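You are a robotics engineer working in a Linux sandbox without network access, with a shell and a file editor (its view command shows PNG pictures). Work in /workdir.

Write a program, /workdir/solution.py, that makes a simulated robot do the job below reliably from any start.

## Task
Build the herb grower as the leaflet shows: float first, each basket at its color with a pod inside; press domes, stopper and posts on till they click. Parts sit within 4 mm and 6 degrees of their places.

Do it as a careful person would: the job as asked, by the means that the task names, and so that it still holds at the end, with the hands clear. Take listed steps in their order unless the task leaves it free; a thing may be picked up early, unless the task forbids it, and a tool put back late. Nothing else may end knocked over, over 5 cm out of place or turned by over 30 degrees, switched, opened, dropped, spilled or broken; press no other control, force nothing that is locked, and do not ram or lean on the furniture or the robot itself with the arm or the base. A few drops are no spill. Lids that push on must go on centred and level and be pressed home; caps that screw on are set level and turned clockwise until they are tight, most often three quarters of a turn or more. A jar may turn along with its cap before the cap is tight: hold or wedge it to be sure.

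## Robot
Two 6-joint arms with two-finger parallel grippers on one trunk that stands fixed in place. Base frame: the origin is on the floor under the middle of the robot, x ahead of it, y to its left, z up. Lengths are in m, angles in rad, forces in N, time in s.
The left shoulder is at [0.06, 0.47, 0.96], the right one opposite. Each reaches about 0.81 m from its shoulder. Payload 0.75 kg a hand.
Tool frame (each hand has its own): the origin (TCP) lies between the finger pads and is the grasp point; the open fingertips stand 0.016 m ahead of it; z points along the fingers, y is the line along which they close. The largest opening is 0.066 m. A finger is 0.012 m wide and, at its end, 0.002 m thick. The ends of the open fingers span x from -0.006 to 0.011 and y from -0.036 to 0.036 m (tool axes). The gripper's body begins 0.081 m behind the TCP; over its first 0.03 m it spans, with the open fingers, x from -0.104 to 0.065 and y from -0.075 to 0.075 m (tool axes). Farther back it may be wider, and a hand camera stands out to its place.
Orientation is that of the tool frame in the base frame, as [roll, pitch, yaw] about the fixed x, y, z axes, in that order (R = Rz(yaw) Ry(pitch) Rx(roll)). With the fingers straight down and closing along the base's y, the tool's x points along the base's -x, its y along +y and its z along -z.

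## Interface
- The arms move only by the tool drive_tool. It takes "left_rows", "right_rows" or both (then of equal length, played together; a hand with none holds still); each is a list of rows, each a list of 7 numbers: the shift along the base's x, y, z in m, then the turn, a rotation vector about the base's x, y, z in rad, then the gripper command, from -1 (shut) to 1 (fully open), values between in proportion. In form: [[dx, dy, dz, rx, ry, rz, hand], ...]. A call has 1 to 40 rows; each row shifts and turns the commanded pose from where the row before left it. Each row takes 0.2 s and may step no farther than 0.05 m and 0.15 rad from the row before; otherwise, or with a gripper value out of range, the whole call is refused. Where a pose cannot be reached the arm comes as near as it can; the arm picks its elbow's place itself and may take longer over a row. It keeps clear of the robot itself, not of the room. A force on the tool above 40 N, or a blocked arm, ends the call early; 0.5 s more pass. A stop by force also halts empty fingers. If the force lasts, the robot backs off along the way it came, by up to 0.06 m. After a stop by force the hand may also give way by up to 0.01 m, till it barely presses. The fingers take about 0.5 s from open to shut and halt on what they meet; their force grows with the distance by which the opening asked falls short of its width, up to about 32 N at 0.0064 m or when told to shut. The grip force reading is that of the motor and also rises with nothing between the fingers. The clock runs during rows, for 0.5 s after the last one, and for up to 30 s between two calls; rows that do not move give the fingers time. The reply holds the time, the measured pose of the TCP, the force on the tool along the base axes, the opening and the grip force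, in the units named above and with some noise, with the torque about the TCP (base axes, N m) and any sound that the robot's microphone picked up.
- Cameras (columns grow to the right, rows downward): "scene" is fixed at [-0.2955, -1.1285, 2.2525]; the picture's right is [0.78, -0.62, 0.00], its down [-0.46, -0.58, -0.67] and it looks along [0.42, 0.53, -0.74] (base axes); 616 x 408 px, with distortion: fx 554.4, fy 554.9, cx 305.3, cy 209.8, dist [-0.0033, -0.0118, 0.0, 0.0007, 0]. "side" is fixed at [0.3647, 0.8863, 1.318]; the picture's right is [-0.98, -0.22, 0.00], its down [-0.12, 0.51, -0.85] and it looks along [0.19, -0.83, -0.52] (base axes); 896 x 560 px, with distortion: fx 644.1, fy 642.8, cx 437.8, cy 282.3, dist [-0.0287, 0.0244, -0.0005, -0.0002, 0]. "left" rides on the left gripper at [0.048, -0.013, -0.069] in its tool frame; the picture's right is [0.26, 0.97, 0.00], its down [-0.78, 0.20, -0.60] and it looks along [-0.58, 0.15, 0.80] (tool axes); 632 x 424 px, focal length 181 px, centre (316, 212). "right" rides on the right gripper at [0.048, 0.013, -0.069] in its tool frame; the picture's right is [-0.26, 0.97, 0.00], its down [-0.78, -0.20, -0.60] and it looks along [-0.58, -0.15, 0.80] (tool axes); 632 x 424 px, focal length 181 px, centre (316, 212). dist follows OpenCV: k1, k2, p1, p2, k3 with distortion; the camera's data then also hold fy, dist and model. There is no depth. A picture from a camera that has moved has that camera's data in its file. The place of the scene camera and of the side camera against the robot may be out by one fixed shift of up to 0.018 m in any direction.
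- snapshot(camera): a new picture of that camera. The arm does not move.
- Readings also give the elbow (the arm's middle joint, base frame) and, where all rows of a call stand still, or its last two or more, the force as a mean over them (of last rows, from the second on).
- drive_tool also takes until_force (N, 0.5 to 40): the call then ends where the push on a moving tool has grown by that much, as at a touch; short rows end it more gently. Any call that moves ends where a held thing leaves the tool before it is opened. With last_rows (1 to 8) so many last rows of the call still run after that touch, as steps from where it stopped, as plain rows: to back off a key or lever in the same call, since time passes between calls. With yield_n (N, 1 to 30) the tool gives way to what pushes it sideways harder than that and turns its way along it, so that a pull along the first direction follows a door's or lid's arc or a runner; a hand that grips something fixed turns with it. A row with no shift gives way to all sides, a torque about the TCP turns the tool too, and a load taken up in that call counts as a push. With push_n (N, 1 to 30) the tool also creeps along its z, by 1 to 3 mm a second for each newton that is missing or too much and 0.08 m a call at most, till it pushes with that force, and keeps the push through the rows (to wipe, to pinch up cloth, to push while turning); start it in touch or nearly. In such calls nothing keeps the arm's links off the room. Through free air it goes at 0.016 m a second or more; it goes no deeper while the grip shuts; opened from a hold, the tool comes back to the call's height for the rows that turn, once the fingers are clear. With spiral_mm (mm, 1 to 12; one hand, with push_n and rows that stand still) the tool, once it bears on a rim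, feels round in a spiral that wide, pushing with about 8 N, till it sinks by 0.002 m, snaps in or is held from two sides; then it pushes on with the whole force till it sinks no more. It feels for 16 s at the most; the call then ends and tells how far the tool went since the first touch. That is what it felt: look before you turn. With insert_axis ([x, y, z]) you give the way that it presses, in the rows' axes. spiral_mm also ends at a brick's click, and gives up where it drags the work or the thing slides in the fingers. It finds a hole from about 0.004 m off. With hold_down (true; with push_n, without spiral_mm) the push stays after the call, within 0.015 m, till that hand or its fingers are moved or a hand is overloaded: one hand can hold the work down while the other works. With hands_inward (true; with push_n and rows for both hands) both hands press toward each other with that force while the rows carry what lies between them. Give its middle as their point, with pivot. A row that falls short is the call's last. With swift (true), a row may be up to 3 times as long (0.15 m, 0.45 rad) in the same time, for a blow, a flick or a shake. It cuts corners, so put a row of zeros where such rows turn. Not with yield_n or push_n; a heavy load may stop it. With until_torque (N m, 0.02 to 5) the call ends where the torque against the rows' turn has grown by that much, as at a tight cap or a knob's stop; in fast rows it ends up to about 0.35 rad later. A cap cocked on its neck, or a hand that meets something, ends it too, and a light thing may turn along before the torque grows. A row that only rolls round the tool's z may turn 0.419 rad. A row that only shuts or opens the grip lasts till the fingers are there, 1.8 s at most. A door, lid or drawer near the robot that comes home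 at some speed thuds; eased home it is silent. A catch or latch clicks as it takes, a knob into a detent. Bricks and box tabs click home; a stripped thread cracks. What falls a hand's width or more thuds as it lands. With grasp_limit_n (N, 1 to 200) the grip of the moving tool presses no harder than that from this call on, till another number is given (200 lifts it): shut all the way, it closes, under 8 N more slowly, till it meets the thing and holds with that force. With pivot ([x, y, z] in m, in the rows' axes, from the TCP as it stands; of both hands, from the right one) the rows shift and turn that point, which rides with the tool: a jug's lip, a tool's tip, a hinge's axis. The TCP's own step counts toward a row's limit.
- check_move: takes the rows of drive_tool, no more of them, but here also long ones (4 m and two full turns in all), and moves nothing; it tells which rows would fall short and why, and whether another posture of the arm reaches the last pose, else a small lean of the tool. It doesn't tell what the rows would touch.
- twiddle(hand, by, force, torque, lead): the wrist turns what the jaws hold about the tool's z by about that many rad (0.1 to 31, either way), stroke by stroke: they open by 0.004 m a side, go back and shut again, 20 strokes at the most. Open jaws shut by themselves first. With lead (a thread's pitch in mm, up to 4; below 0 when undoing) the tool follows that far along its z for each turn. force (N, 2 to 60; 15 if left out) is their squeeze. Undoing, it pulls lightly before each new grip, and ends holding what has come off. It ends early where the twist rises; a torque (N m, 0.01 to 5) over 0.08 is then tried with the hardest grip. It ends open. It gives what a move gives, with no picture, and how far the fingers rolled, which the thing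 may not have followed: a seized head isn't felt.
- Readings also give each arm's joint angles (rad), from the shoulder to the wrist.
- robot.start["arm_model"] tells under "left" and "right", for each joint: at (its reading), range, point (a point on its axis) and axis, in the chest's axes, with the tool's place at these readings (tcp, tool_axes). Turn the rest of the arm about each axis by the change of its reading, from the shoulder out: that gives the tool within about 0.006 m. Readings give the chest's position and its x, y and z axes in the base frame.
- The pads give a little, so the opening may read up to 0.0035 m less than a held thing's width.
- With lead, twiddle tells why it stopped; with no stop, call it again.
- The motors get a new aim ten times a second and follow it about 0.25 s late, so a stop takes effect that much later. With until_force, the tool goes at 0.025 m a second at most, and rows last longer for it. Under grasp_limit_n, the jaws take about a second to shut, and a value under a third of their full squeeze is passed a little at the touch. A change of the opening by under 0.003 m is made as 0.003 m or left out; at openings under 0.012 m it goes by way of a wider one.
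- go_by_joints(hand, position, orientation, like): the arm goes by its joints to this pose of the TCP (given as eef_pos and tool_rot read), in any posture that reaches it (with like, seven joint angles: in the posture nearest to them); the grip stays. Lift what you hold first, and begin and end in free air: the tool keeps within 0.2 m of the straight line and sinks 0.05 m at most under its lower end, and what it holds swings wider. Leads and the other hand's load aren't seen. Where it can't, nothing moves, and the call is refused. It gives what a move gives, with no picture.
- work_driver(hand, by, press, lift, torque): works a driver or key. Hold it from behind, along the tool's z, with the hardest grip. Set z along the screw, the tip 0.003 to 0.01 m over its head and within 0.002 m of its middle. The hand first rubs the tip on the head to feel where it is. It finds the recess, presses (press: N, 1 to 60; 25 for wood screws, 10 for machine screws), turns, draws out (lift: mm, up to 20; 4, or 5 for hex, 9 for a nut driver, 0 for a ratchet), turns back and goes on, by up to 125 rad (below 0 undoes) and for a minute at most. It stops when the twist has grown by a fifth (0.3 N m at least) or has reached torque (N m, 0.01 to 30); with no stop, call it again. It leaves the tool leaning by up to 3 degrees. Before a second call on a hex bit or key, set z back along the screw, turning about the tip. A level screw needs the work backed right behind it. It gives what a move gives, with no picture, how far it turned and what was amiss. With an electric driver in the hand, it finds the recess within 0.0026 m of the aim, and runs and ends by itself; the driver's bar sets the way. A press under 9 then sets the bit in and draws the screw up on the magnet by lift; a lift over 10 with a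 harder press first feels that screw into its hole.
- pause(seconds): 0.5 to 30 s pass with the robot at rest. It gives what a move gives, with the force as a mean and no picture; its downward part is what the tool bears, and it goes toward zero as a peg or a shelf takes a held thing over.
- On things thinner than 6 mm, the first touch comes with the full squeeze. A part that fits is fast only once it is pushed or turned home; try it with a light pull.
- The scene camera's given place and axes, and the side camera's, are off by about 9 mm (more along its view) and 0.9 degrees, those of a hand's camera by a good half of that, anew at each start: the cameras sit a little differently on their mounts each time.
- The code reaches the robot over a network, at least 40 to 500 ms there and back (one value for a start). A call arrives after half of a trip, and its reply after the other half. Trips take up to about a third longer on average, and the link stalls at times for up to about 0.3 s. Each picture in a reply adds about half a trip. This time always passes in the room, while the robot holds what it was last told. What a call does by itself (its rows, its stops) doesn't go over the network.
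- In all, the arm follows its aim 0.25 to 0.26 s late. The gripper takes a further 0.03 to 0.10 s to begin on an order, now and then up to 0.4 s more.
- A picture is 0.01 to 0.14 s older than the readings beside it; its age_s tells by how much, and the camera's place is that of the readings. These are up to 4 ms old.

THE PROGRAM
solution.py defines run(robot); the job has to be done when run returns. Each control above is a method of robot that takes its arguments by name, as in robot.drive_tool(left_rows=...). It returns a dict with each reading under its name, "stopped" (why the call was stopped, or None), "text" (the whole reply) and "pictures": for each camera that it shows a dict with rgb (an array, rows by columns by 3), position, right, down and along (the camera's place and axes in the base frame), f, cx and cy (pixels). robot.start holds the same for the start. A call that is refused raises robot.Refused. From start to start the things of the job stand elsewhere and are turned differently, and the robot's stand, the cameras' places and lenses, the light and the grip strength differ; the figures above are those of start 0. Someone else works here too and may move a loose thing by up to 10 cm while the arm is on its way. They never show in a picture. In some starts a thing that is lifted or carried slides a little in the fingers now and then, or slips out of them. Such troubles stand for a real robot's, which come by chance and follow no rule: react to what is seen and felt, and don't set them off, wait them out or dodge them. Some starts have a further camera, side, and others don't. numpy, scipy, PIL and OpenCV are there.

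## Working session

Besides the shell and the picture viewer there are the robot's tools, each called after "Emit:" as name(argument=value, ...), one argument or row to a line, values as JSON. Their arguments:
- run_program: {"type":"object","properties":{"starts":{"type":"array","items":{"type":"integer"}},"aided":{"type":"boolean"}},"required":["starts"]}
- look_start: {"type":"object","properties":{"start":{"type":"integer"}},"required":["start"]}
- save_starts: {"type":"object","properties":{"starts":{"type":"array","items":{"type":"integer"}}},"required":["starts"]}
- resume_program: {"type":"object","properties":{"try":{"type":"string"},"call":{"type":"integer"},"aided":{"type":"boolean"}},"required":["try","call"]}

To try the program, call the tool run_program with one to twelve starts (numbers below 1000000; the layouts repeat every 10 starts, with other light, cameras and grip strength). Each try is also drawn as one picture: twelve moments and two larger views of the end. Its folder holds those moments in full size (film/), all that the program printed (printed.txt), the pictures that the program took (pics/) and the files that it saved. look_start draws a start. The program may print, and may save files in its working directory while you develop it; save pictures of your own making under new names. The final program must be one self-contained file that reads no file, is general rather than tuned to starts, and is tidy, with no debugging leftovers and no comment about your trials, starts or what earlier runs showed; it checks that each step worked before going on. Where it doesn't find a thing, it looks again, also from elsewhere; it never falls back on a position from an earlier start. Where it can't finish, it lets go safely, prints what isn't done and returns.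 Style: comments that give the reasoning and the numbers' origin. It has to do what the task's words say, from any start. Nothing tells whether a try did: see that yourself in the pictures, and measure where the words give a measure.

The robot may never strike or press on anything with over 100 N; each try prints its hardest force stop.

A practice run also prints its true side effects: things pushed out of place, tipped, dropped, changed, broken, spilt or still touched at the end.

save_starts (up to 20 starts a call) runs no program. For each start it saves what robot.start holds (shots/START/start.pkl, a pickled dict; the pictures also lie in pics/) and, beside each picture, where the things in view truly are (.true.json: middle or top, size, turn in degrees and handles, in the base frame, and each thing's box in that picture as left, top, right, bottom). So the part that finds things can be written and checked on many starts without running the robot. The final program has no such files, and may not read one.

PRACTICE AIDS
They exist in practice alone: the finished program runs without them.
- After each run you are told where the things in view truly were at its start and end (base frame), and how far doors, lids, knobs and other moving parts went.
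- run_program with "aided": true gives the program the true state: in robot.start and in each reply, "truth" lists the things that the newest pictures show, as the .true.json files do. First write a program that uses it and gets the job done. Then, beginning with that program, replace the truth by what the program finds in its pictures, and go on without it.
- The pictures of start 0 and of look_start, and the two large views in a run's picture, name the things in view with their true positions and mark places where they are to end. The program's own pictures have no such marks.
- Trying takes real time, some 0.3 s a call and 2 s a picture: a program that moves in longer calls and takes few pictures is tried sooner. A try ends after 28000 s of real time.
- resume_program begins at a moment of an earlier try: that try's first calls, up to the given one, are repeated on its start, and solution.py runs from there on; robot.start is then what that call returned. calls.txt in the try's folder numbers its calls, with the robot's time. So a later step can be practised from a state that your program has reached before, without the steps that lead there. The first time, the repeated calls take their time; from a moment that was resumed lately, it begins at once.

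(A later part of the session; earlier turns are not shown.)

Emit:
run_program(
  starts=[30,31,32,33,34,35,36,37,38,39],
  aided=true,
)

```text
start 30: the program ran to its end; ended at 908 s after 333 calls; force stops 0; side effects: grower deck on the floor; picture: runs/008_start30/film.png
truly, at the start (base frame, m): stoneware trough middle [0.559, 0.074, 0.773], turned 27.0 degrees; level float middle [0.561, -0.13, 0.79], turned -98.0 degrees; planting deck middle [0.571, 0.437, 0.761], turned 0.0 degrees; green seed basket middle [0.665, -0.387, 0.769], turned -19.0 degrees; peat pod middle [0.457, -0.257, 0.771], turned -90.0 degrees; purple seed basket middle [0.457, -0.327, 0.781], turned -90.0 degrees; peat pod middle [0.533, -0.257, 0.771], turned -90.0 degrees; yellow seed basket middle [0.77, -0.344, 0.758], turned -129.0 degrees; peat pod middle [0.581, -0.26, 0.771], turned 80.0 degrees; red seed basket middle [0.533, -0.327, 0.781], turned -90.0 degrees; peat pod middle [0.685, -0.257, 0.771], turned -90.0 degrees; lamp bar middle [0.571, 0.33, 0.768], turned 0.0 degrees; humidity dome middle [0.457, -0.19, 0.764], turned -90.0 degrees; humidity dome middle [0.533, -0.19, 0.764], turned -90.0 degrees; humidity dome middle [0.609, -0.19, 0.764], turned -90.0 degrees; humidity dome middle [0.719, -0.176, 0.764], turned 108.0 degrees
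truly, at the end (base frame, m): stoneware trough middle [0.505, 0.117, 0.773], turned 27.0 degrees; level float middle [0.587, 0.183, 0.79], turned -77.0 degrees; planting deck middle [0.302, 0.149, 0.03], turned 48.0 degrees; green seed basket middle [0.665, -0.387, 0.769], turned -19.0 degrees; peat pod middle [0.457, -0.257, 0.771], turned -90.0 degrees; purple seed basket middle [0.457, -0.327, 0.781], turned -90.0 degrees; peat pod middle [0.533, -0.257, 0.771], turned -90.0 degrees; yellow seed basket middle [0.77, -0.344, 0.758], turned -129.0 degrees; peat pod middle [0.581, -0.26, 0.771], turned 80.0 degrees; red seed basket middle [0.533, -0.327, 0.781], turned -90.0 degrees; peat pod middle [0.685, -0.257, 0.771], turned -90.0 degrees; lamp bar middle [0.571, 0.33, 0.768], turned 0.0 degrees; humidity dome middle [0.457, -0.19, 0.764], turned -90.0 degrees; humidity dome middle [0.533, -0.19, 0.764], turned -90.0 degrees; humidity dome middle [0.609, -0.19, 0.764], turned -90.0 degrees; humidity dome middle [0.719, -0.176, 0.764], turned 108.0 degrees
Stopped because the deck is nowhere to be seen. Not done: deck, green basket, purple basket, yellow basket, red basket, pod in the green basket, pod in the purple basket, pod in the yellow basket, pod in the red basket, dome on the green basket, dome on the purple basket, dome on the yellow basket, dome on the red basket, stopper, post, post, lamp bar.

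start 31: the program ran to its end; ended at 843 s after 339 calls; force stops 0; side effects: none; picture: runs/008_start31/film.png
truly, at the start (base frame, m): stoneware trough middle [0.497, 0.064, 0.773], turned -37.0 degrees; level float middle [0.62, -0.147, 0.79], turned 109.0 degrees; planting deck middle [0.571, 0.437, 0.761], turned 0.0 degrees; green seed basket middle [0.609, -0.347, 0.781], turned -90.0 degrees; peat pod middle [0.412, -0.271, 0.771], turned -2.0 degrees; purple seed basket middle [0.457, -0.347, 0.781], turned -90.0 degrees; peat pod middle [0.496, -0.291, 0.771], turned -178.0 degrees; yellow seed basket middle [0.685, -0.347, 0.781], turned -90.0 degrees; peat pod middle [0.609, -0.277, 0.771], turned -90.0 degrees; red seed basket middle [0.533, -0.347, 0.781], turned -90.0 degrees; peat pod middle [0.724, -0.28, 0.771], turned 167.0 degrees; lamp bar middle [0.571, 0.33, 0.768], turned 0.0 degrees; humidity dome middle [0.457, -0.21, 0.764], turned -90.0 degrees; humidity dome middle [0.533, -0.21, 0.764], turned -90.0 degrees; humidity dome middle [0.609, -0.21, 0.764], turned -90.0 degrees; humidity dome middle [0.685, -0.21, 0.764], turned -90.0 degrees
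truly, at the end (base frame, m): stoneware trough middle [0.426, 0.095, 0.773], turned -89.0 degrees; level float middle [0.45, -0.007, 0.79], turned 62.0 degrees; planting deck middle [0.399, 0.459, 0.75], turned 51.0 degrees; green seed basket middle [0.609, -0.347, 0.781], turned -90.0 degrees; peat pod middle [0.412, -0.271, 0.771], turned -2.0 degrees; purple seed basket middle [0.457, -0.347, 0.781], turned -90.0 degrees; peat pod middle [0.496, -0.291, 0.771], turned -178.0 degrees; yellow seed basket middle [0.685, -0.347, 0.781], turned -90.0 degrees; peat pod middle [0.609, -0.277, 0.771], turned -90.0 degrees; red seed basket middle [0.533, -0.347, 0.781], turned -90.0 degrees; peat pod middle [0.724, -0.28, 0.771], turned 167.0 degrees; lamp bar middle [0.571, 0.329, 0.768], turned 1.0 degrees; humidity dome middle [0.457, -0.21, 0.764], turned -90.0 degrees; humidity dome middle [0.533, -0.21, 0.764], turned -90.0 degrees; humidity dome middle [0.609, -0.21, 0.764], turned -90.0 degrees; humidity dome middle [0.685, -0.21, 0.764], turned -90.0 degrees
Stopped because the fingers did not close well on the deck. Not done: deck, green basket, purple basket, yellow basket, red basket, pod in the green basket, pod in the purple basket, pod in the yellow basket, pod in the red basket, dome on the green basket, dome on the purple basket, dome on the yellow basket, dome on the red basket, stopper, post, post, lamp bar.

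start 32: the program ran to its end; ended at 510 s after 215 calls; force stops 0; side effects: none; picture: runs/008_start32/film.png
truly, at the start (base frame, m): stoneware trough middle [0.572, 0.001, 0.773], turned -133.0 degrees; level float middle [0.649, -0.194, 0.79], turned 100.0 degrees; planting deck middle [0.623, 0.389, 0.761], turned 1.0 degrees; green seed basket middle [0.659, -0.397, 0.781], turned -90.0 degrees; peat pod middle [0.535, -0.359, 0.772], turned -82.0 degrees; purple seed basket middle [0.418, -0.379, 0.754], turned 96.0 degrees; peat pod middle [0.583, -0.327, 0.771], turned -90.0 degrees; yellow seed basket middle [0.735, -0.397, 0.781], turned -90.0 degrees; peat pod middle [0.627, -0.319, 0.771], turned -7.0 degrees; red seed basket middle [0.583, -0.397, 0.781], turned -90.0 degrees; peat pod middle [0.761, -0.341, 0.771], turned 155.0 degrees; lamp bar middle [0.626, 0.282, 0.768], turned 1.0 degrees; humidity dome middle [0.501, -0.282, 0.764], turned 17.0 degrees; humidity dome middle [0.583, -0.26, 0.764], turned -90.0 degrees; humidity dome middle [0.659, -0.26, 0.764], turned -90.0 degrees; humidity dome middle [0.736, -0.283, 0.764], turned -160.0 degrees
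truly, at the end (base frame, m): stoneware trough middle [0.497, 0.001, 0.773], turned -109.0 degrees; level float middle [0.485, -0.104, 0.79], turned 173.0 degrees; planting deck middle [0.497, 0.0, 0.807], turned -109.0 degrees; green seed basket middle [0.488, -0.233, 0.777], turned 92.0 degrees; peat pod middle [0.535, -0.36, 0.772], turned -82.0 degrees; purple seed basket middle [0.418, -0.379, 0.754], turned 96.0 degrees; peat pod middle [0.583, -0.327, 0.771], turned -90.0 degrees; yellow seed basket middle [0.735, -0.397, 0.781], turned -90.0 degrees; peat pod middle [0.627, -0.319, 0.771], turned -7.0 degrees; red seed basket middle [0.485, -0.056, 0.801], turned -19.0 degrees; peat pod middle [0.761, -0.341, 0.771], turned 155.0 degrees; lamp bar middle [0.626, 0.282, 0.768], turned 1.0 degrees; humidity dome middle [0.501, -0.282, 0.764], turned 17.0 degrees; humidity dome middle [0.583, -0.26, 0.764], turned -90.0 degrees; humidity dome middle [0.659, -0.26, 0.764], turned -90.0 degrees; humidity dome middle [0.736, -0.283, 0.764], turned -160.0 degrees
Stopped because the trough is not where it was. Not done: green basket, purple basket, yellow basket, pod in the green basket, pod in the purple basket, pod in the yellow basket, pod in the red basket, dome on the green basket, dome on the purple basket, dome on the yellow basket, dome on the red basket, stopper, post, post, lamp bar.

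start 33: the program ran to its end; ended at 348 s after 127 calls; force stops 0; side effects: none; picture: runs/008_start33/film.png
truly, at the start (base frame, m): stoneware trough middle [0.491, 0.167, 0.773], turned -140.0 degrees; level float middle [0.612, -0.056, 0.79], turned -86.0 degrees; planting deck middle [0.521, 0.537, 0.761], turned 0.0 degrees; green seed basket middle [0.587, -0.251, 0.781], turned -86.0 degrees; peat pod middle [0.386, -0.19, 0.771], turned 175.0 degrees; purple seed basket middle [0.436, -0.261, 0.781], turned -86.0 degrees; peat pod middle [0.452, -0.134, 0.771], turned -7.0 degrees; yellow seed basket middle [0.663, -0.245, 0.781], turned -86.0 degrees; peat pod middle [0.582, -0.181, 0.771], turned -86.0 degrees; red seed basket middle [0.512, -0.256, 0.781], turned -86.0 degrees; peat pod middle [0.658, -0.175, 0.771], turned -86.0 degrees; lamp bar middle [0.521, 0.43, 0.768], turned 0.0 degrees; humidity dome middle [0.38, -0.122, 0.764], turned -41.0 degrees; humidity dome middle [0.502, -0.119, 0.764], turned -86.0 degrees; humidity dome middle [0.559, -0.093, 0.764], turned 167.0 degrees; humidity dome middle [0.653, -0.108, 0.764], turned -86.0 degrees
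truly, at the end (base frame, m): stoneware trough middle [0.491, 0.167, 0.773], turned -140.0 degrees; level float middle [0.612, -0.056, 0.79], turned -86.0 degrees; planting deck middle [0.521, 0.537, 0.761], turned 0.0 degrees; green seed basket middle [0.587, -0.251, 0.781], turned -86.0 degrees; peat pod middle [0.386, -0.19, 0.771], turned 175.0 degrees; purple seed basket middle [0.436, -0.261, 0.781], turned -86.0 degrees; peat pod middle [0.452, -0.134, 0.771], turned -7.0 degrees; yellow seed basket middle [0.663, -0.245, 0.781], turned -86.0 degrees; peat pod middle [0.582, -0.181, 0.771], turned -86.0 degrees; red seed basket middle [0.512, -0.256, 0.781], turned -86.0 degrees; peat pod middle [0.658, -0.175, 0.771], turned -86.0 degrees; lamp bar middle [0.521, 0.43, 0.768], turned 0.0 degrees; humidity dome middle [0.38, -0.122, 0.764], turned -41.0 degrees; humidity dome middle [0.502, -0.119, 0.764], turned -86.0 degrees; humidity dome middle [0.559, -0.093, 0.764], turned 167.0 degrees; humidity dome middle [0.653, -0.108, 0.764], turned -86.0 degrees
Stopped because these are nowhere to be seen: trough. Not done: everything.

start 34: the program crashed; ended at 805 s after 317 calls; force stops 0; side effects: grower deck is still touched; picture: runs/008_start34/film.png
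truly, at the start (base frame, m): stoneware trough middle [0.538, 0.169, 0.773], turned -151.0 degrees; level float middle [0.591, -0.038, 0.79], turned -111.0 degrees; planting deck middle [0.571, 0.537, 0.761], turned 0.0 degrees; green seed basket middle [0.609, -0.247, 0.781], turned -90.0 degrees; peat pod middle [0.422, -0.195, 0.771], turned 45.0 degrees; purple seed basket middle [0.457, -0.247, 0.781], turned -90.0 degrees; peat pod middle [0.533, -0.177, 0.771], turned -90.0 degrees; yellow seed basket middle [0.78, -0.281, 0.757], turned -113.0 degrees; peat pod middle [0.585, -0.188, 0.771], turned -7.0 degrees; red seed basket middle [0.533, -0.247, 0.781], turned -90.0 degrees; peat pod middle [0.685, -0.177, 0.771], turned -90.0 degrees; lamp bar middle [0.571, 0.43, 0.768], turned 0.0 degrees; humidity dome middle [0.4, -0.114, 0.762], turned -161.0 degrees; humidity dome middle [0.553, -0.092, 0.764], turned 6.0 degrees; humidity dome middle [0.609, -0.11, 0.764], turned -90.0 degrees; humidity dome middle [0.685, -0.11, 0.764], turned -90.0 degrees
truly, at the end (base frame, m): stoneware trough middle [0.538, 0.169, 0.773], turned -150.0 degrees; level float middle [0.459, 0.099, 0.79], turned -87.0 degrees; planting deck middle [0.268, 0.583, 1.059], turned 107.0 degrees; green seed basket middle [0.609, -0.247, 0.781], turned -90.0 degrees; peat pod middle [0.422, -0.195, 0.771], turned 45.0 degrees; purple seed basket middle [0.457, -0.247, 0.781], turned -90.0 degrees; peat pod middle [0.533, -0.177, 0.771], turned -90.0 degrees; yellow seed basket middle [0.78, -0.281, 0.757], turned -113.0 degrees; peat pod middle [0.585, -0.188, 0.771], turned -7.0 degrees; red seed basket middle [0.533, -0.247, 0.781], turned -90.0 degrees; peat pod middle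 [0.685, -0.177, 0.771], turned -90.0 degrees; lamp bar middle [0.571, 0.43, 0.768], turned 0.0 degrees; humidity dome middle [0.4, -0.114, 0.762], turned -161.0 degrees; humidity dome middle [0.553, -0.092, 0.764], turned 6.0 degrees; humidity dome middle [0.609, -0.11, 0.764], turned -90.0 degrees; humidity dome middle [0.685, -0.11, 0.764], turned -90.0 degrees
Stopped because the trough is nowhere to be seen. Not done: deck, green basket, purple basket, yellow basket, red basket, pod in the green basket, pod in the purple basket, pod in the yellow basket, pod in the red basket, dome on the green basket, dome on the purple basket, dome on the yellow basket, dome on the red basket, stopper, post, post, lamp bar.
Traceback (most recent call last):
  File "solution.py", line 1823, in run
    job.clear_away()
    ~~~~~~~~~~~~~~^^
  File "solution.py", line 1812, in clear_away
    self.hands.set_down(self.planner.next_move(arm.held, None))
                        ~~~~~~~~~~~~~~~~~~~~~~^^^^^^^^^^^^^^^^
  File "solution.py", line 1205, in next_move
    raise Trouble(f"no arm can take the {thing.name} to its place")
<run_path>.Trouble: no arm can take the deck to its place

start 35: the program crashed; ended at 815 s after 333 calls; force stops 0; side effects: grower deck is still touched; picture: runs/008_start35/film.png
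truly, at the start (base frame, m): stoneware trough middle [0.591, 0.194, 0.773], turned -157.0 degrees; level float middle [0.65, -0.06, 0.79], turned -90.0 degrees; planting deck middle [0.571, 0.537, 0.761], turned 0.0 degrees; green seed basket middle [0.613, -0.252, 0.781], turned -90.0 degrees; peat pod middle [0.488, -0.181, 0.771], turned 48.0 degrees; purple seed basket middle [0.461, -0.252, 0.781], turned -90.0 degrees; peat pod middle [0.537, -0.182, 0.771], turned -90.0 degrees; yellow seed basket middle [0.689, -0.252, 0.781], turned -90.0 degrees; peat pod middle [0.613, -0.182, 0.771], turned -90.0 degrees; red seed basket middle [0.537, -0.252, 0.781], turned -90.0 degrees; peat pod middle [0.689, -0.182, 0.771], turned -90.0 degrees; lamp bar middle [0.571, 0.43, 0.768], turned 0.0 degrees; humidity dome middle [0.427, -0.083, 0.764], turned -67.0 degrees; humidity dome middle [0.536, -0.115, 0.764], turned -90.0 degrees; humidity dome middle [0.612, -0.115, 0.764], turned -90.0 degrees; humidity dome middle [0.688, -0.115, 0.764], turned -90.0 degrees
truly, at the end (base frame, m): stoneware trough middle [0.538, 0.22, 0.773], turned -157.0 degrees; level float middle [0.453, 0.159, 0.79], turned -77.0 degrees; planting deck middle [0.272, 0.582, 1.072], turned 107.0 degrees; green seed basket middle [0.613, -0.252, 0.781], turned -90.0 degrees; peat pod middle [0.488, -0.181, 0.771], turned 48.0 degrees; purple seed basket middle [0.461, -0.252, 0.781], turned -90.0 degrees; peat pod middle [0.537, -0.182, 0.771], turned -90.0 degrees; yellow seed basket middle [0.689, -0.252, 0.781], turned -90.0 degrees; peat pod middle [0.613, -0.182, 0.771], turned -90.0 degrees; red seed basket middle [0.537, -0.252, 0.781], turned -90.0 degrees; peat pod middle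 [0.689, -0.182, 0.771], turned -90.0 degrees; lamp bar middle [0.571, 0.43, 0.768], turned 0.0 degrees; humidity dome middle [0.427, -0.083, 0.764], turned -67.0 degrees; humidity dome middle [0.536, -0.115, 0.764], turned -90.0 degrees; humidity dome middle [0.612, -0.115, 0.764], turned -90.0 degrees; humidity dome middle [0.688, -0.115, 0.764], turned -90.0 degrees
Stopped because the trough is nowhere to be seen. Not done: deck, green basket, purple basket, yellow basket, red basket, pod in the green basket, pod in the purple basket, pod in the yellow basket, pod in the red basket, dome on the green basket, dome on the purple basket, dome on the yellow basket, dome on the red basket, stopper, post, post, lamp bar.
Traceback (most recent call last):
  File "solution.py", line 1823, in run
    job.clear_away()
    ~~~~~~~~~~~~~~^^
  File "solution.py", line 1812, in clear_away
    self.hands.set_down(self.planner.next_move(arm.held, None))
                        ~~~~~~~~~~~~~~~~~~~~~~^^^^^^^^^^^^^^^^
  File "solution.py", line 1205, in next_move
    raise Trouble(f"no arm can take the {thing.name} to its place")
<run_path>.Trouble: no arm can take the deck to its place

start 36: the program crashed; ended at 658 s after 249 calls; force stops 0; side effects: grower deck is still touched; picture: runs/008_start36/film.png
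truly, at the start (base frame, m): stoneware trough middle [0.551, 0.208, 0.773], turned -132.0 degrees; level float middle [0.558, -0.005, 0.79], turned 153.0 degrees; planting deck middle [0.52, 0.589, 0.761], turned 4.0 degrees; green seed basket middle [0.563, -0.203, 0.781], turned -89.0 degrees; peat pod middle [0.383, -0.147, 0.771], turned 168.0 degrees; purple seed basket middle [0.411, -0.205, 0.781], turned -89.0 degrees; peat pod middle [0.486, -0.134, 0.771], turned -89.0 degrees; yellow seed basket middle [0.639, -0.202, 0.781], turned -89.0 degrees; peat pod middle [0.562, -0.133, 0.771], turned -89.0 degrees; red seed basket middle [0.487, -0.204, 0.781], turned -89.0 degrees; peat pod middle [0.638, -0.132, 0.771], turned -89.0 degrees; lamp bar middle [0.528, 0.482, 0.768], turned 4.0 degrees; humidity dome middle [0.38, -0.08, 0.764], turned -129.0 degrees; humidity dome middle [0.485, -0.067, 0.764], turned -89.0 degrees; humidity dome middle [0.561, -0.066, 0.764], turned -89.0 degrees; humidity dome middle [0.653, -0.034, 0.764], turned 32.0 degrees
truly, at the end (base frame, m): stoneware trough middle [0.551, 0.208, 0.773], turned -132.0 degrees; level float middle [0.499, 0.116, 0.79], turned -158.0 degrees; planting deck middle [0.287, 0.535, 1.067], turned -73.0 degrees; green seed basket middle [0.563, -0.203, 0.781], turned -89.0 degrees; peat pod middle [0.383, -0.147, 0.771], turned 168.0 degrees; purple seed basket middle [0.411, -0.205, 0.781], turned -89.0 degrees; peat pod middle [0.486, -0.134, 0.771], turned -89.0 degrees; yellow seed basket middle [0.639, -0.202, 0.781], turned -89.0 degrees; peat pod middle [0.562, -0.133, 0.771], turned -89.0 degrees; red seed basket middle [0.487, -0.204, 0.781], turned -89.0 degrees; peat pod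 middle [0.638, -0.132, 0.771], turned -89.0 degrees; lamp bar middle [0.528, 0.482, 0.768], turned 4.0 degrees; humidity dome middle [0.38, -0.08, 0.764], turned -129.0 degrees; humidity dome middle [0.485, -0.067, 0.764], turned -89.0 degrees; humidity dome middle [0.561, -0.066, 0.764], turned -89.0 degrees; humidity dome middle [0.653, -0.034, 0.764], turned 32.0 degrees
Stopped because the trough is nowhere to be seen. Not done: deck, green basket, purple basket, yellow basket, red basket, pod in the green basket, pod in the purple basket, pod in the yellow basket, pod in the red basket, dome on the green basket, dome on the purple basket, dome on the yellow basket, dome on the red basket, stopper, post, post, lamp bar.
Traceback (most recent call last):
  File "solution.py", line 1823, in run
    job.clear_away()
    ~~~~~~~~~~~~~~^^
  File "solution.py", line 1812, in clear_away
    self.hands.set_down(self.planner.next_move(arm.held, None))
                        ~~~~~~~~~~~~~~~~~~~~~~^^^^^^^^^^^^^^^^
  File "solution.py", line 1205, in next_move
    raise Trouble(f"no arm can take the {thing.name} to its place")
<run_path>.Trouble: no arm can take the deck to its place

start 37: the program crashed; ended at 1049 s after 429 calls; force stops 0; side effects: grower deck is still touched; picture: runs/008_start37/film.png
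truly, at the start (base frame, m): stoneware trough middle [0.502, 0.202, 0.773], turned -26.0 degrees; level float middle [0.562, 0.067, 0.753], turned 27.0 degrees; planting deck middle [0.522, 0.588, 0.761], turned 1.0 degrees; green seed basket middle [0.559, -0.202, 0.781], turned -90.0 degrees; peat pod middle [0.409, -0.056, 0.771], turned 96.0 degrees; purple seed basket middle [0.407, -0.201, 0.781], turned -90.0 degrees; peat pod middle [0.457, -0.122, 0.771], turned 44.0 degrees; yellow seed basket middle [0.727, -0.263, 0.757], turned -116.0 degrees; peat pod middle [0.511, -0.125, 0.771], turned -130.0 degrees; red seed basket middle [0.483, -0.202, 0.781], turned -90.0 degrees; peat pod middle [0.668, -0.141, 0.771], turned -116.0 degrees; lamp bar middle [0.525, 0.481, 0.768], turned 1.0 degrees; humidity dome middle [0.349, -0.073, 0.762], turned -15.0 degrees; humidity dome middle [0.484, -0.065, 0.764], turned -90.0 degrees; humidity dome middle [0.56, -0.065, 0.764], turned -90.0 degrees; humidity dome middle [0.661, -0.036, 0.764], turned -170.0 degrees
truly, at the end (base frame, m): stoneware trough middle [0.502, 0.202, 0.773], turned -26.0 degrees; level float middle [0.638, 0.299, 0.753], turned 167.0 degrees; planting deck middle [0.273, 0.581, 1.05], turned 107.0 degrees; green seed basket middle [0.559, -0.202, 0.781], turned -90.0 degrees; peat pod middle [0.409, -0.056, 0.771], turned 96.0 degrees; purple seed basket middle [0.407, -0.201, 0.781], turned -90.0 degrees; peat pod middle [0.457, -0.122, 0.771], turned 44.0 degrees; yellow seed basket middle [0.727, -0.263, 0.757], turned -116.0 degrees; peat pod middle [0.511, -0.125, 0.771], turned -130.0 degrees; red seed basket middle [0.483, -0.202, 0.781], turned -90.0 degrees; peat pod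 middle [0.668, -0.141, 0.771], turned -116.0 degrees; lamp bar middle [0.525, 0.481, 0.768], turned 1.0 degrees; humidity dome middle [0.349, -0.073, 0.762], turned -15.0 degrees; humidity dome middle [0.484, -0.065, 0.764], turned -90.0 degrees; humidity dome middle [0.56, -0.065, 0.764], turned -90.0 degrees; humidity dome middle [0.661, -0.036, 0.764], turned -170.0 degrees
Stopped because the trough is nowhere to be seen. Not done: deck, green basket, purple basket, yellow basket, red basket, pod in the green basket, pod in the purple basket, pod in the yellow basket, pod in the red basket, dome on the green basket, dome on the purple basket, dome on the yellow basket, dome on the red basket, stopper, post, post, lamp bar.
Traceback (most recent call last):
  File "solution.py", line 1823, in run
    job.clear_away()
    ~~~~~~~~~~~~~~^^
  File "solution.py", line 1812, in clear_away
    self.hands.set_down(self.planner.next_move(arm.held, None))
                        ~~~~~~~~~~~~~~~~~~~~~~^^^^^^^^^^^^^^^^
  File "solution.py", line 1205, in next_move
    raise Trouble(f"no arm can take the {thing.name} to its place")
<run_path>.Trouble: no arm can take the deck to its place

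start 38: the program ran to its end; ended at 258 s after 91 calls; force stops 0; side effects: none; picture: runs/008_start38/film.png
truly, at the start (base frame, m): stoneware trough middle [0.55, 0.199, 0.773], turned -175.0 degrees; level float middle [0.564, 0.014, 0.79], turned -10.0 degrees; planting deck middle [0.521, 0.587, 0.761], turned 0.0 degrees; green seed basket middle [0.559, -0.197, 0.781], turned -90.0 degrees; peat pod middle [0.407, -0.127, 0.771], turned -90.0 degrees; purple seed basket middle [0.407, -0.197, 0.781], turned -90.0 degrees; peat pod middle [0.516, -0.128, 0.771], turned -79.0 degrees; yellow seed basket middle [0.685, -0.279, 0.758], turned 5.0 degrees; peat pod middle [0.559, -0.127, 0.771], turned -90.0 degrees; red seed basket middle [0.483, -0.197, 0.781], turned -90.0 degrees; peat pod middle [0.626, -0.154, 0.771], turned 151.0 degrees; lamp bar middle [0.521, 0.48, 0.768], turned 0.0 degrees; humidity dome middle [0.393, -0.064, 0.764], turned 32.0 degrees; humidity dome middle [0.483, -0.06, 0.764], turned -90.0 degrees; humidity dome middle [0.559, -0.06, 0.764], turned -90.0 degrees; humidity dome middle [0.634, -0.08, 0.764], turned 18.0 degrees
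truly, at the end (base frame, m): stoneware trough middle [0.55, 0.199, 0.773], turned -175.0 degrees; level float middle [0.361, 0.263, 0.782], turned 175.0 degrees; planting deck middle [0.521, 0.587, 0.761], turned 0.0 degrees; green seed basket middle [0.559, -0.197, 0.781], turned -90.0 degrees; peat pod middle [0.407, -0.127, 0.771], turned -90.0 degrees; purple seed basket middle [0.407, -0.197, 0.781], turned -90.0 degrees; peat pod middle [0.516, -0.128, 0.771], turned -79.0 degrees; yellow seed basket middle [0.685, -0.279, 0.758], turned 5.0 degrees; peat pod middle [0.559, -0.127, 0.771], turned -90.0 degrees; red seed basket middle [0.483, -0.197, 0.781], turned -90.0 degrees; peat pod middle [0.626, -0.154, 0.771], turned 151.0 degrees; lamp bar middle [0.521, 0.48, 0.768], turned 0.0 degrees; humidity dome middle [0.393, -0.064, 0.764], turned 32.0 degrees; humidity dome middle [0.483, -0.06, 0.764], turned -90.0 degrees; humidity dome middle [0.559, -0.06, 0.764], turned -90.0 degrees; humidity dome middle [0.634, -0.08, 0.764], turned 18.0 degrees
Stopped because the trough is not where it was. Not done: float, deck, green basket, purple basket, yellow basket, red basket, pod in the green basket, pod in the purple basket, pod in the yellow basket, pod in the red basket, dome on the green basket, dome on the purple basket, dome on the yellow basket, dome on the red basket, stopper, post, post, lamp bar.

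start 39: the program crashed; ended at 1888 s after 849 calls; force stops 6, the hardest at 47 N; side effects: grower post0 is still touched; picture: runs/008_start39/film.png
truly, at the start (base frame, m): stoneware trough middle [0.489, 0.088, 0.773], turned 44.0 degrees; level float middle [0.581, -0.145, 0.79], turned -80.0 degrees; planting deck middle [0.571, 0.437, 0.761], turned 0.0 degrees; green seed basket middle [0.602, -0.355, 0.781], turned -91.0 degrees; peat pod middle [0.451, -0.282, 0.771], turned -91.0 degrees; purple seed basket middle [0.45, -0.352, 0.781], turned -91.0 degrees; peat pod middle [0.527, -0.283, 0.771], turned -91.0 degrees; yellow seed basket middle [0.756, -0.324, 0.758], turned 139.0 degrees; peat pod middle [0.603, -0.285, 0.771], turned -91.0 degrees; red seed basket middle [0.526, -0.353, 0.781], turned -91.0 degrees; peat pod middle [0.714, -0.306, 0.771], turned 128.0 degrees; lamp bar middle [0.571, 0.33, 0.768], turned 0.0 degrees; humidity dome middle [0.467, -0.226, 0.764], turned 161.0 degrees; humidity dome middle [0.529, -0.216, 0.764], turned -91.0 degrees; humidity dome middle [0.605, -0.218, 0.764], turned -91.0 degrees; humidity dome middle [0.681, -0.219, 0.764], turned -91.0 degrees
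truly, at the end (base frame, m): stoneware trough middle [0.468, 0.109, 0.773], turned 44.0 degrees; level float middle [0.527, 0.196, 0.79], turned 167.0 degrees; planting deck middle [0.467, 0.108, 0.807], turned 44.0 degrees; green seed basket middle [0.39, 0.044, 0.801], turned -37.0 degrees; peat pod middle [0.391, 0.045, 0.8], turned -37.0 degrees; purple seed basket middle [0.427, 0.08, 0.801], turned -120.0 degrees; peat pod middle [0.428, 0.081, 0.8], turned 85.0 degrees; yellow seed basket middle [0.463, 0.117, 0.801], turned 34.0 degrees; peat pod middle [0.464, 0.117, 0.8], turned 52.0 degrees; red seed basket middle [0.501, 0.153, 0.801], turned 70.0 degrees; peat pod middle [0.502, 0.152, 0.8], turned 102.0 degrees; lamp bar middle [0.571, 0.33, 0.768], turned 0.0 degrees; humidity dome middle [0.39, 0.044, 0.834], turned 80.0 degrees; humidity dome middle [0.533, 0.054, 0.756], turned 164.0 degrees; humidity dome middle [0.463, 0.117, 0.835], turned 125.0 degrees; humidity dome middle [0.611, 0.092, 0.756], turned -41.0 degrees
Stopped because the trough is not where it was. Not done: post, post, lamp bar.
Traceback (most recent call last):
  File "solution.py", line 1823, in run
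    job.clear_away()
    ~~~~~~~~~~~~~~^^
  File "solution.py", line 1812, in clear_away
    self.hands.set_down(self.planner.next_move(arm.held, None))
                        ~~~~~~~~~~~~~~~~~~~~~~^^^^^^^^^^^^^^^^
  File "solution.py", line 1205, in next_move
    raise Trouble(f"no arm can take the {thing.name} to its place")
<run_path>.Trouble: no arm can take the post to its place
```

```bash
cd /workdir && cut -c1-190 runs/008_start39/out.txt | grep -v "confirm" | sed -n '1,125p'
```

```text
97 calibrated [array([ 39.8,   8.4,  -6.9, -98.3, -35.3,  14.2,  -1.7,  -0.4,  -0.3,  -6.3,   4.9,  -0.2,  -1. ,  -0.5,   0.7]), array([  4.5,  -0.8,   1.9, -25.8,   1.8,  24.7,  -1.3,  -2. 
97 locate trough 0.66 0.68 lean 0.14 [492.8  85.8 770.8] 
97 locate deck 0.87 0.65 lean 0.32 [577.6 435.3 763.6] 
97 locate lamp bar 0.82 0.38 lean 0.35 [575.9 328.1 765.9] 
97 locate green basket 0.67 0.6 lean 0.46 [ 603.6 -358.5  778. ] 
97 locate purple basket 0.81 0.64 lean 1.48 [ 450.2 -354.2  779.9] 
97 locate yellow basket 0.62 0.56 lean 74.5 [ 756.9 -329.2  758.2] 
97 locate red basket 0.79 0.69 lean 0.47 [ 526.5 -355.6  780.2] 
97 locate float 0.92 0.6 lean 0.15 [ 583.  -148.2  787.9] 
97 locate stopper 0.91 0.82 lean 1.29 [458.1 -95.6 751.4] 
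97 locate pod 0.86 0.46 lean 1.62 [ 451.9 -283.6  771.4] 
97 locate pod 0.8 0.48 lean 1.3 [ 603.2 -288.4  770.9] 
97 locate pod 0.84 0.44 lean 0.93 [ 528.1 -286.2  770.7] 
97 locate pod 0.76 0.42 lean 3.7 [ 714.1 -310.5  772.2] 
97 locate dome 0.6 0.8 lean 4.26 [ 529.2 -219.7  766.3] 
97 locate dome 0.57 0.78 lean 2.25 [ 468.5 -228.3  764.8] 
97 locate dome 0.53 0.84 lean 4.95 [ 682.1 -222.6  764. ] 
97 locate dome 0.51 0.76 lean 4.56 [ 606.5 -222.3  762.5] 
97 locate small tray 0.84 0.88 lean 0.48 [ 566.6 -265.   765.8] 
97 locate large tray 0.76 0.69 lean 0.17 [576.9 372.8 751.2] 
97 locate post 0.79 0.3 lean 0.92 [626.6 267.7 832.2] 
97 locate post 0.75 0.3 lean 0.15 [526.9 268.6 834.2] 
97 locate leaflet 0.91 0.36 lean 59.17 [892.9  85.8 871.7] 
97 labels {'green': array([94.,  0.,  0.,  0.]), 'purple': array([ 0., 94.,  0.,  0.]), 'yellow': array([ 0.,  0., 95.,  0.]), 'red': array([ 0.,  0.,  0., 82.])}
97   [19] stock
97 ===== float
140 locate trough 0.67 0.56 lean 0.7 [493.   86.9 773. ] [0.3 1.1 2.3]
140   [21] inspect
140   [21] inspect
140 pull? worst inf 0.43 [-20.  20.   0.   0.   0.   0.]
140 pinch left 0.02 0.13 [-1.  52.2 62. ]
148   [22] hover
154 down [ 1.1 -1.1 -0.2 -4.6 -4.7  2.4] [-0.2  0.1  0.2  0.1  0.5 -0.3] tilt 0.0
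156 shut trough 5.9 5.5 33.5 [ 0.1  0.3 -0.2  1.9  1.7 -1.5]
169 locate trough 0.68 0.69 lean 0.4 [471.4 106.1 774.4] [-0.8  0.4  2.9]
169   [24] inspect
169   [24] inspect
169 pull? worst 0.4 0.4 [-0. -0.  0.  0.  0.  0.]
184 locate float 0.93 0.68 lean 0.11 [ 582.2 -148.4  790.2] [-0.8 -0.2  2.3]
184   [26] inspect
184   [26] inspect
184 pick float right 2.1
190   [27] hover
196 down [ 1.3 -0.3 -0.1  1.1  0.6 -0.2] [ 1.2 -0.  -0.   1.5 -2.  -1. ] tilt 20.0
198 shut float 6.3 7.4 27.3 [-2.2 -0.3 -1.8 -0.7  4.2  0.3]
200 in hand float 0 0.81 0.38 first 0.81 0.38 [ 1.8 -0.1  1.3] [ 0.6 -0.6  0.3] w 6.3
200   [28] held
200 place float right False 1.86
207 in hand float 0 0.84 0.38 first 0.84 0.38 [-0.3  0.1  1.4] [-0.2 -0.1  0.1] w 6.3
207   [29] held
209 set down [-0.1 -0.3 -1.6  2.9  1.1  0.1] [426.   40.  746.7]
214   [30] set down
214 pick float left 0.8
229   [31] hover
235 down [ 0.8 -0.8  0.8  0.4 -3.1  1. ] [ 0.3 -0.7  0.3 -1.6 -2.2  1.5] tilt 0.0
237 shut float 6.6 7.4 27.0 [-0.6  0.3  0.2  0.3  3.7 -1.1]
239 in hand float 0 0.8 0.43 first 0.8 0.43 [ 0.4 -0.1  3. ] [-0.4 -1.1  0.1] w 6.6
239   [32] held
239 place float left True 0.8
252 in hand float 0 0.86 0.5 first 0.86 0.5 [ 2.7  0.6 -2.7] [ 0.6 -2.   0.1] w 6.6
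252   [33] held
252   [33] line up
254 in hand float 0 0.86 0.54 first 0.86 0.54 [-1.7  0.6 -4. ] [1.1 3.3 0.1] w 6.6
254   [34] held
254   [34] line up
260 above [0. 0.] [-1.1 -0.1 36.5  2.3  6.5  3. ] tilt 1.4
262 lower 26.0 26.99 [-1.  -1.3 27.   0.1  0.8 -1.1] [1.3, -0.7, 3.6]
264 lower -1.5 6.93 [ 0.4 -2.6  6.9 -4.  -5.9 -7.5] [3.5, -2.1, 16.4]
267 in hand float 0 0.85 0.46 first 0.85 0.46 [1.5 0.1 0.8] [-0.7 -1.3 -0. ] w 6.6
267   [35] held
267   [35] line up
269 above [0. 0.] [-0.3 -0.3 37.1  1.  -2.7 -2.9] tilt 1.23
270 lower 26.0 26.36 [-0.7 -0.6 26.3 -3.2  1.7 -7.2] [0.1, -1.2, 4.5]
273 lower -1.5 5.7 [ 0.6 -2.   5.7 -3.1 -2.8 -3.5] [4.2, -2.1, 14.5]
276 in hand float 0 0.84 0.5 first 0.84 0.5 [-0.3 -0.2  0.1] [-0.6  1.5  0.1] w 6.6
276   [36] held
276   [36] line up
278 above [1.5 0. ] [ 0.5 -0.2 37.5 -2.5  0.1  0.6] tilt 0.56
279 lower 26.0 36.26 [  2.2  -1.2  36.3  -6.3 -16.1  -0.1] [5.2, -2.5, 16.5]
282 in hand float 0 0.86 0.46 first 0.86 0.46 [ 0.4 -0.   0.4] [ 0.1 -1.   0. ] w 6.6
282   [37] held
282   [37] line up
287 above [-1.5  0. ] [ 1.6 -1.1 40.8 -1.  -7.5 -3.1] tilt 0.5
288 lower 26.0 25.57 [-0.3 -1.2 25.5 -6.5  2.4 -0.3] [2.0, -1.3, 4.1]
291 lower -1.5 2.85 [-0.  -1.7  2.8 -6.8 -4.2 -0.6] [1.8, -2.0, 11.2]
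296 seated? float True [-2.8 -3.2  1.7] 0.64
296   [38] seated
296 ===== deck
305 locate deck 0.88 0.66 lean 0.57 [577.8 435.7 765.2] [0.2 0.4 1.7]
305   [40] inspect
305   [40] inspect
305 pick deck left 1.06
312   [41] hover
316 down [1.6 0.2 1.2 5.5 1.2 1.1] [-0.4  0.5  0.8 -3.4  2.7  1.4] tilt 0.0
318 shut deck 16.8 21.0 32.6 [ 1.  -0.5 -0.8  3.1 -6.7 -3.5]
320 in hand deck 0 0.76 0.15 first 0.76 0.15 [ 0.9  0.3 -0.1] [0.7 2.1 0. ] w 16.8
320   [42] held
320 place deck left True 0.81
329 in hand deck 0 0.78 0.57 first 0.78 0.57 [ 0.1 -0.1  1.5] [ 0.  2. -0.] w 16.8
329   [43] held
329   [43] line up
332 in hand deck 0 0.73 0.6 first 0.73 0.6 [ 0.6  0.1 -0.1] [0.2 1.7 0.1] w 16.8
332   [44] held
332   [44] line up
337 above [0. 0.] [-0.3  1.6 27.4  1.8  2.3  3.7] tilt 5.84
339 lower 16.0 16.07 [ 0.5  0.3 16.   0.4 -2.  -0.6] [0.1, 0.3, 3.1]
340 lower -1.5 1.86 [ 0.3  0.4  1.8 -2.5 -3.2 -6. ] [-2.3, 3.5, 8.3]
346 seated? deck True [2.8 2.  0.6] 0.38
346   [45] seated
346 ===== purple basket
353 locate deck 0.91 0.6 lean 0.22 [472.9 106.7 810.7] [-0.5  0.1  0.2]
353   [47] inspect
353   [47] inspect
368 locate purple basket 0.94 0.86 lean 0.31 [ 450.4 -354.1  780.5] [0.2 0.1 0.6]
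368   [49] inspect
368   [49] inspect
368 pick purple basket right 2.77
373   [50] hover
378 down [ 0.1 -0.8  1.   0.1  3.  -1.2] [ 0.4  1.   0.8 -1.3 -3.6  5.6] tilt 30.0
380 shut purple basket 34.3 34.8 10.3 [ 0.  -1.1 -0.7  0.6  4.2 -9.5]
383 in hand purple basket 0 0.82 0.68 first 0.82 0.68 [-0.1 -0.3  0.2] [-0.1  0.1  0.3] w 34.3
383   [51] held
383 place purple basket right True 2.19
400 in hand purple basket 0 0.88 0.62 first 0.88 0.62 [0.8 0.2 0.2] [0.3 0.  0.6] w 34.3
400   [52] held
```

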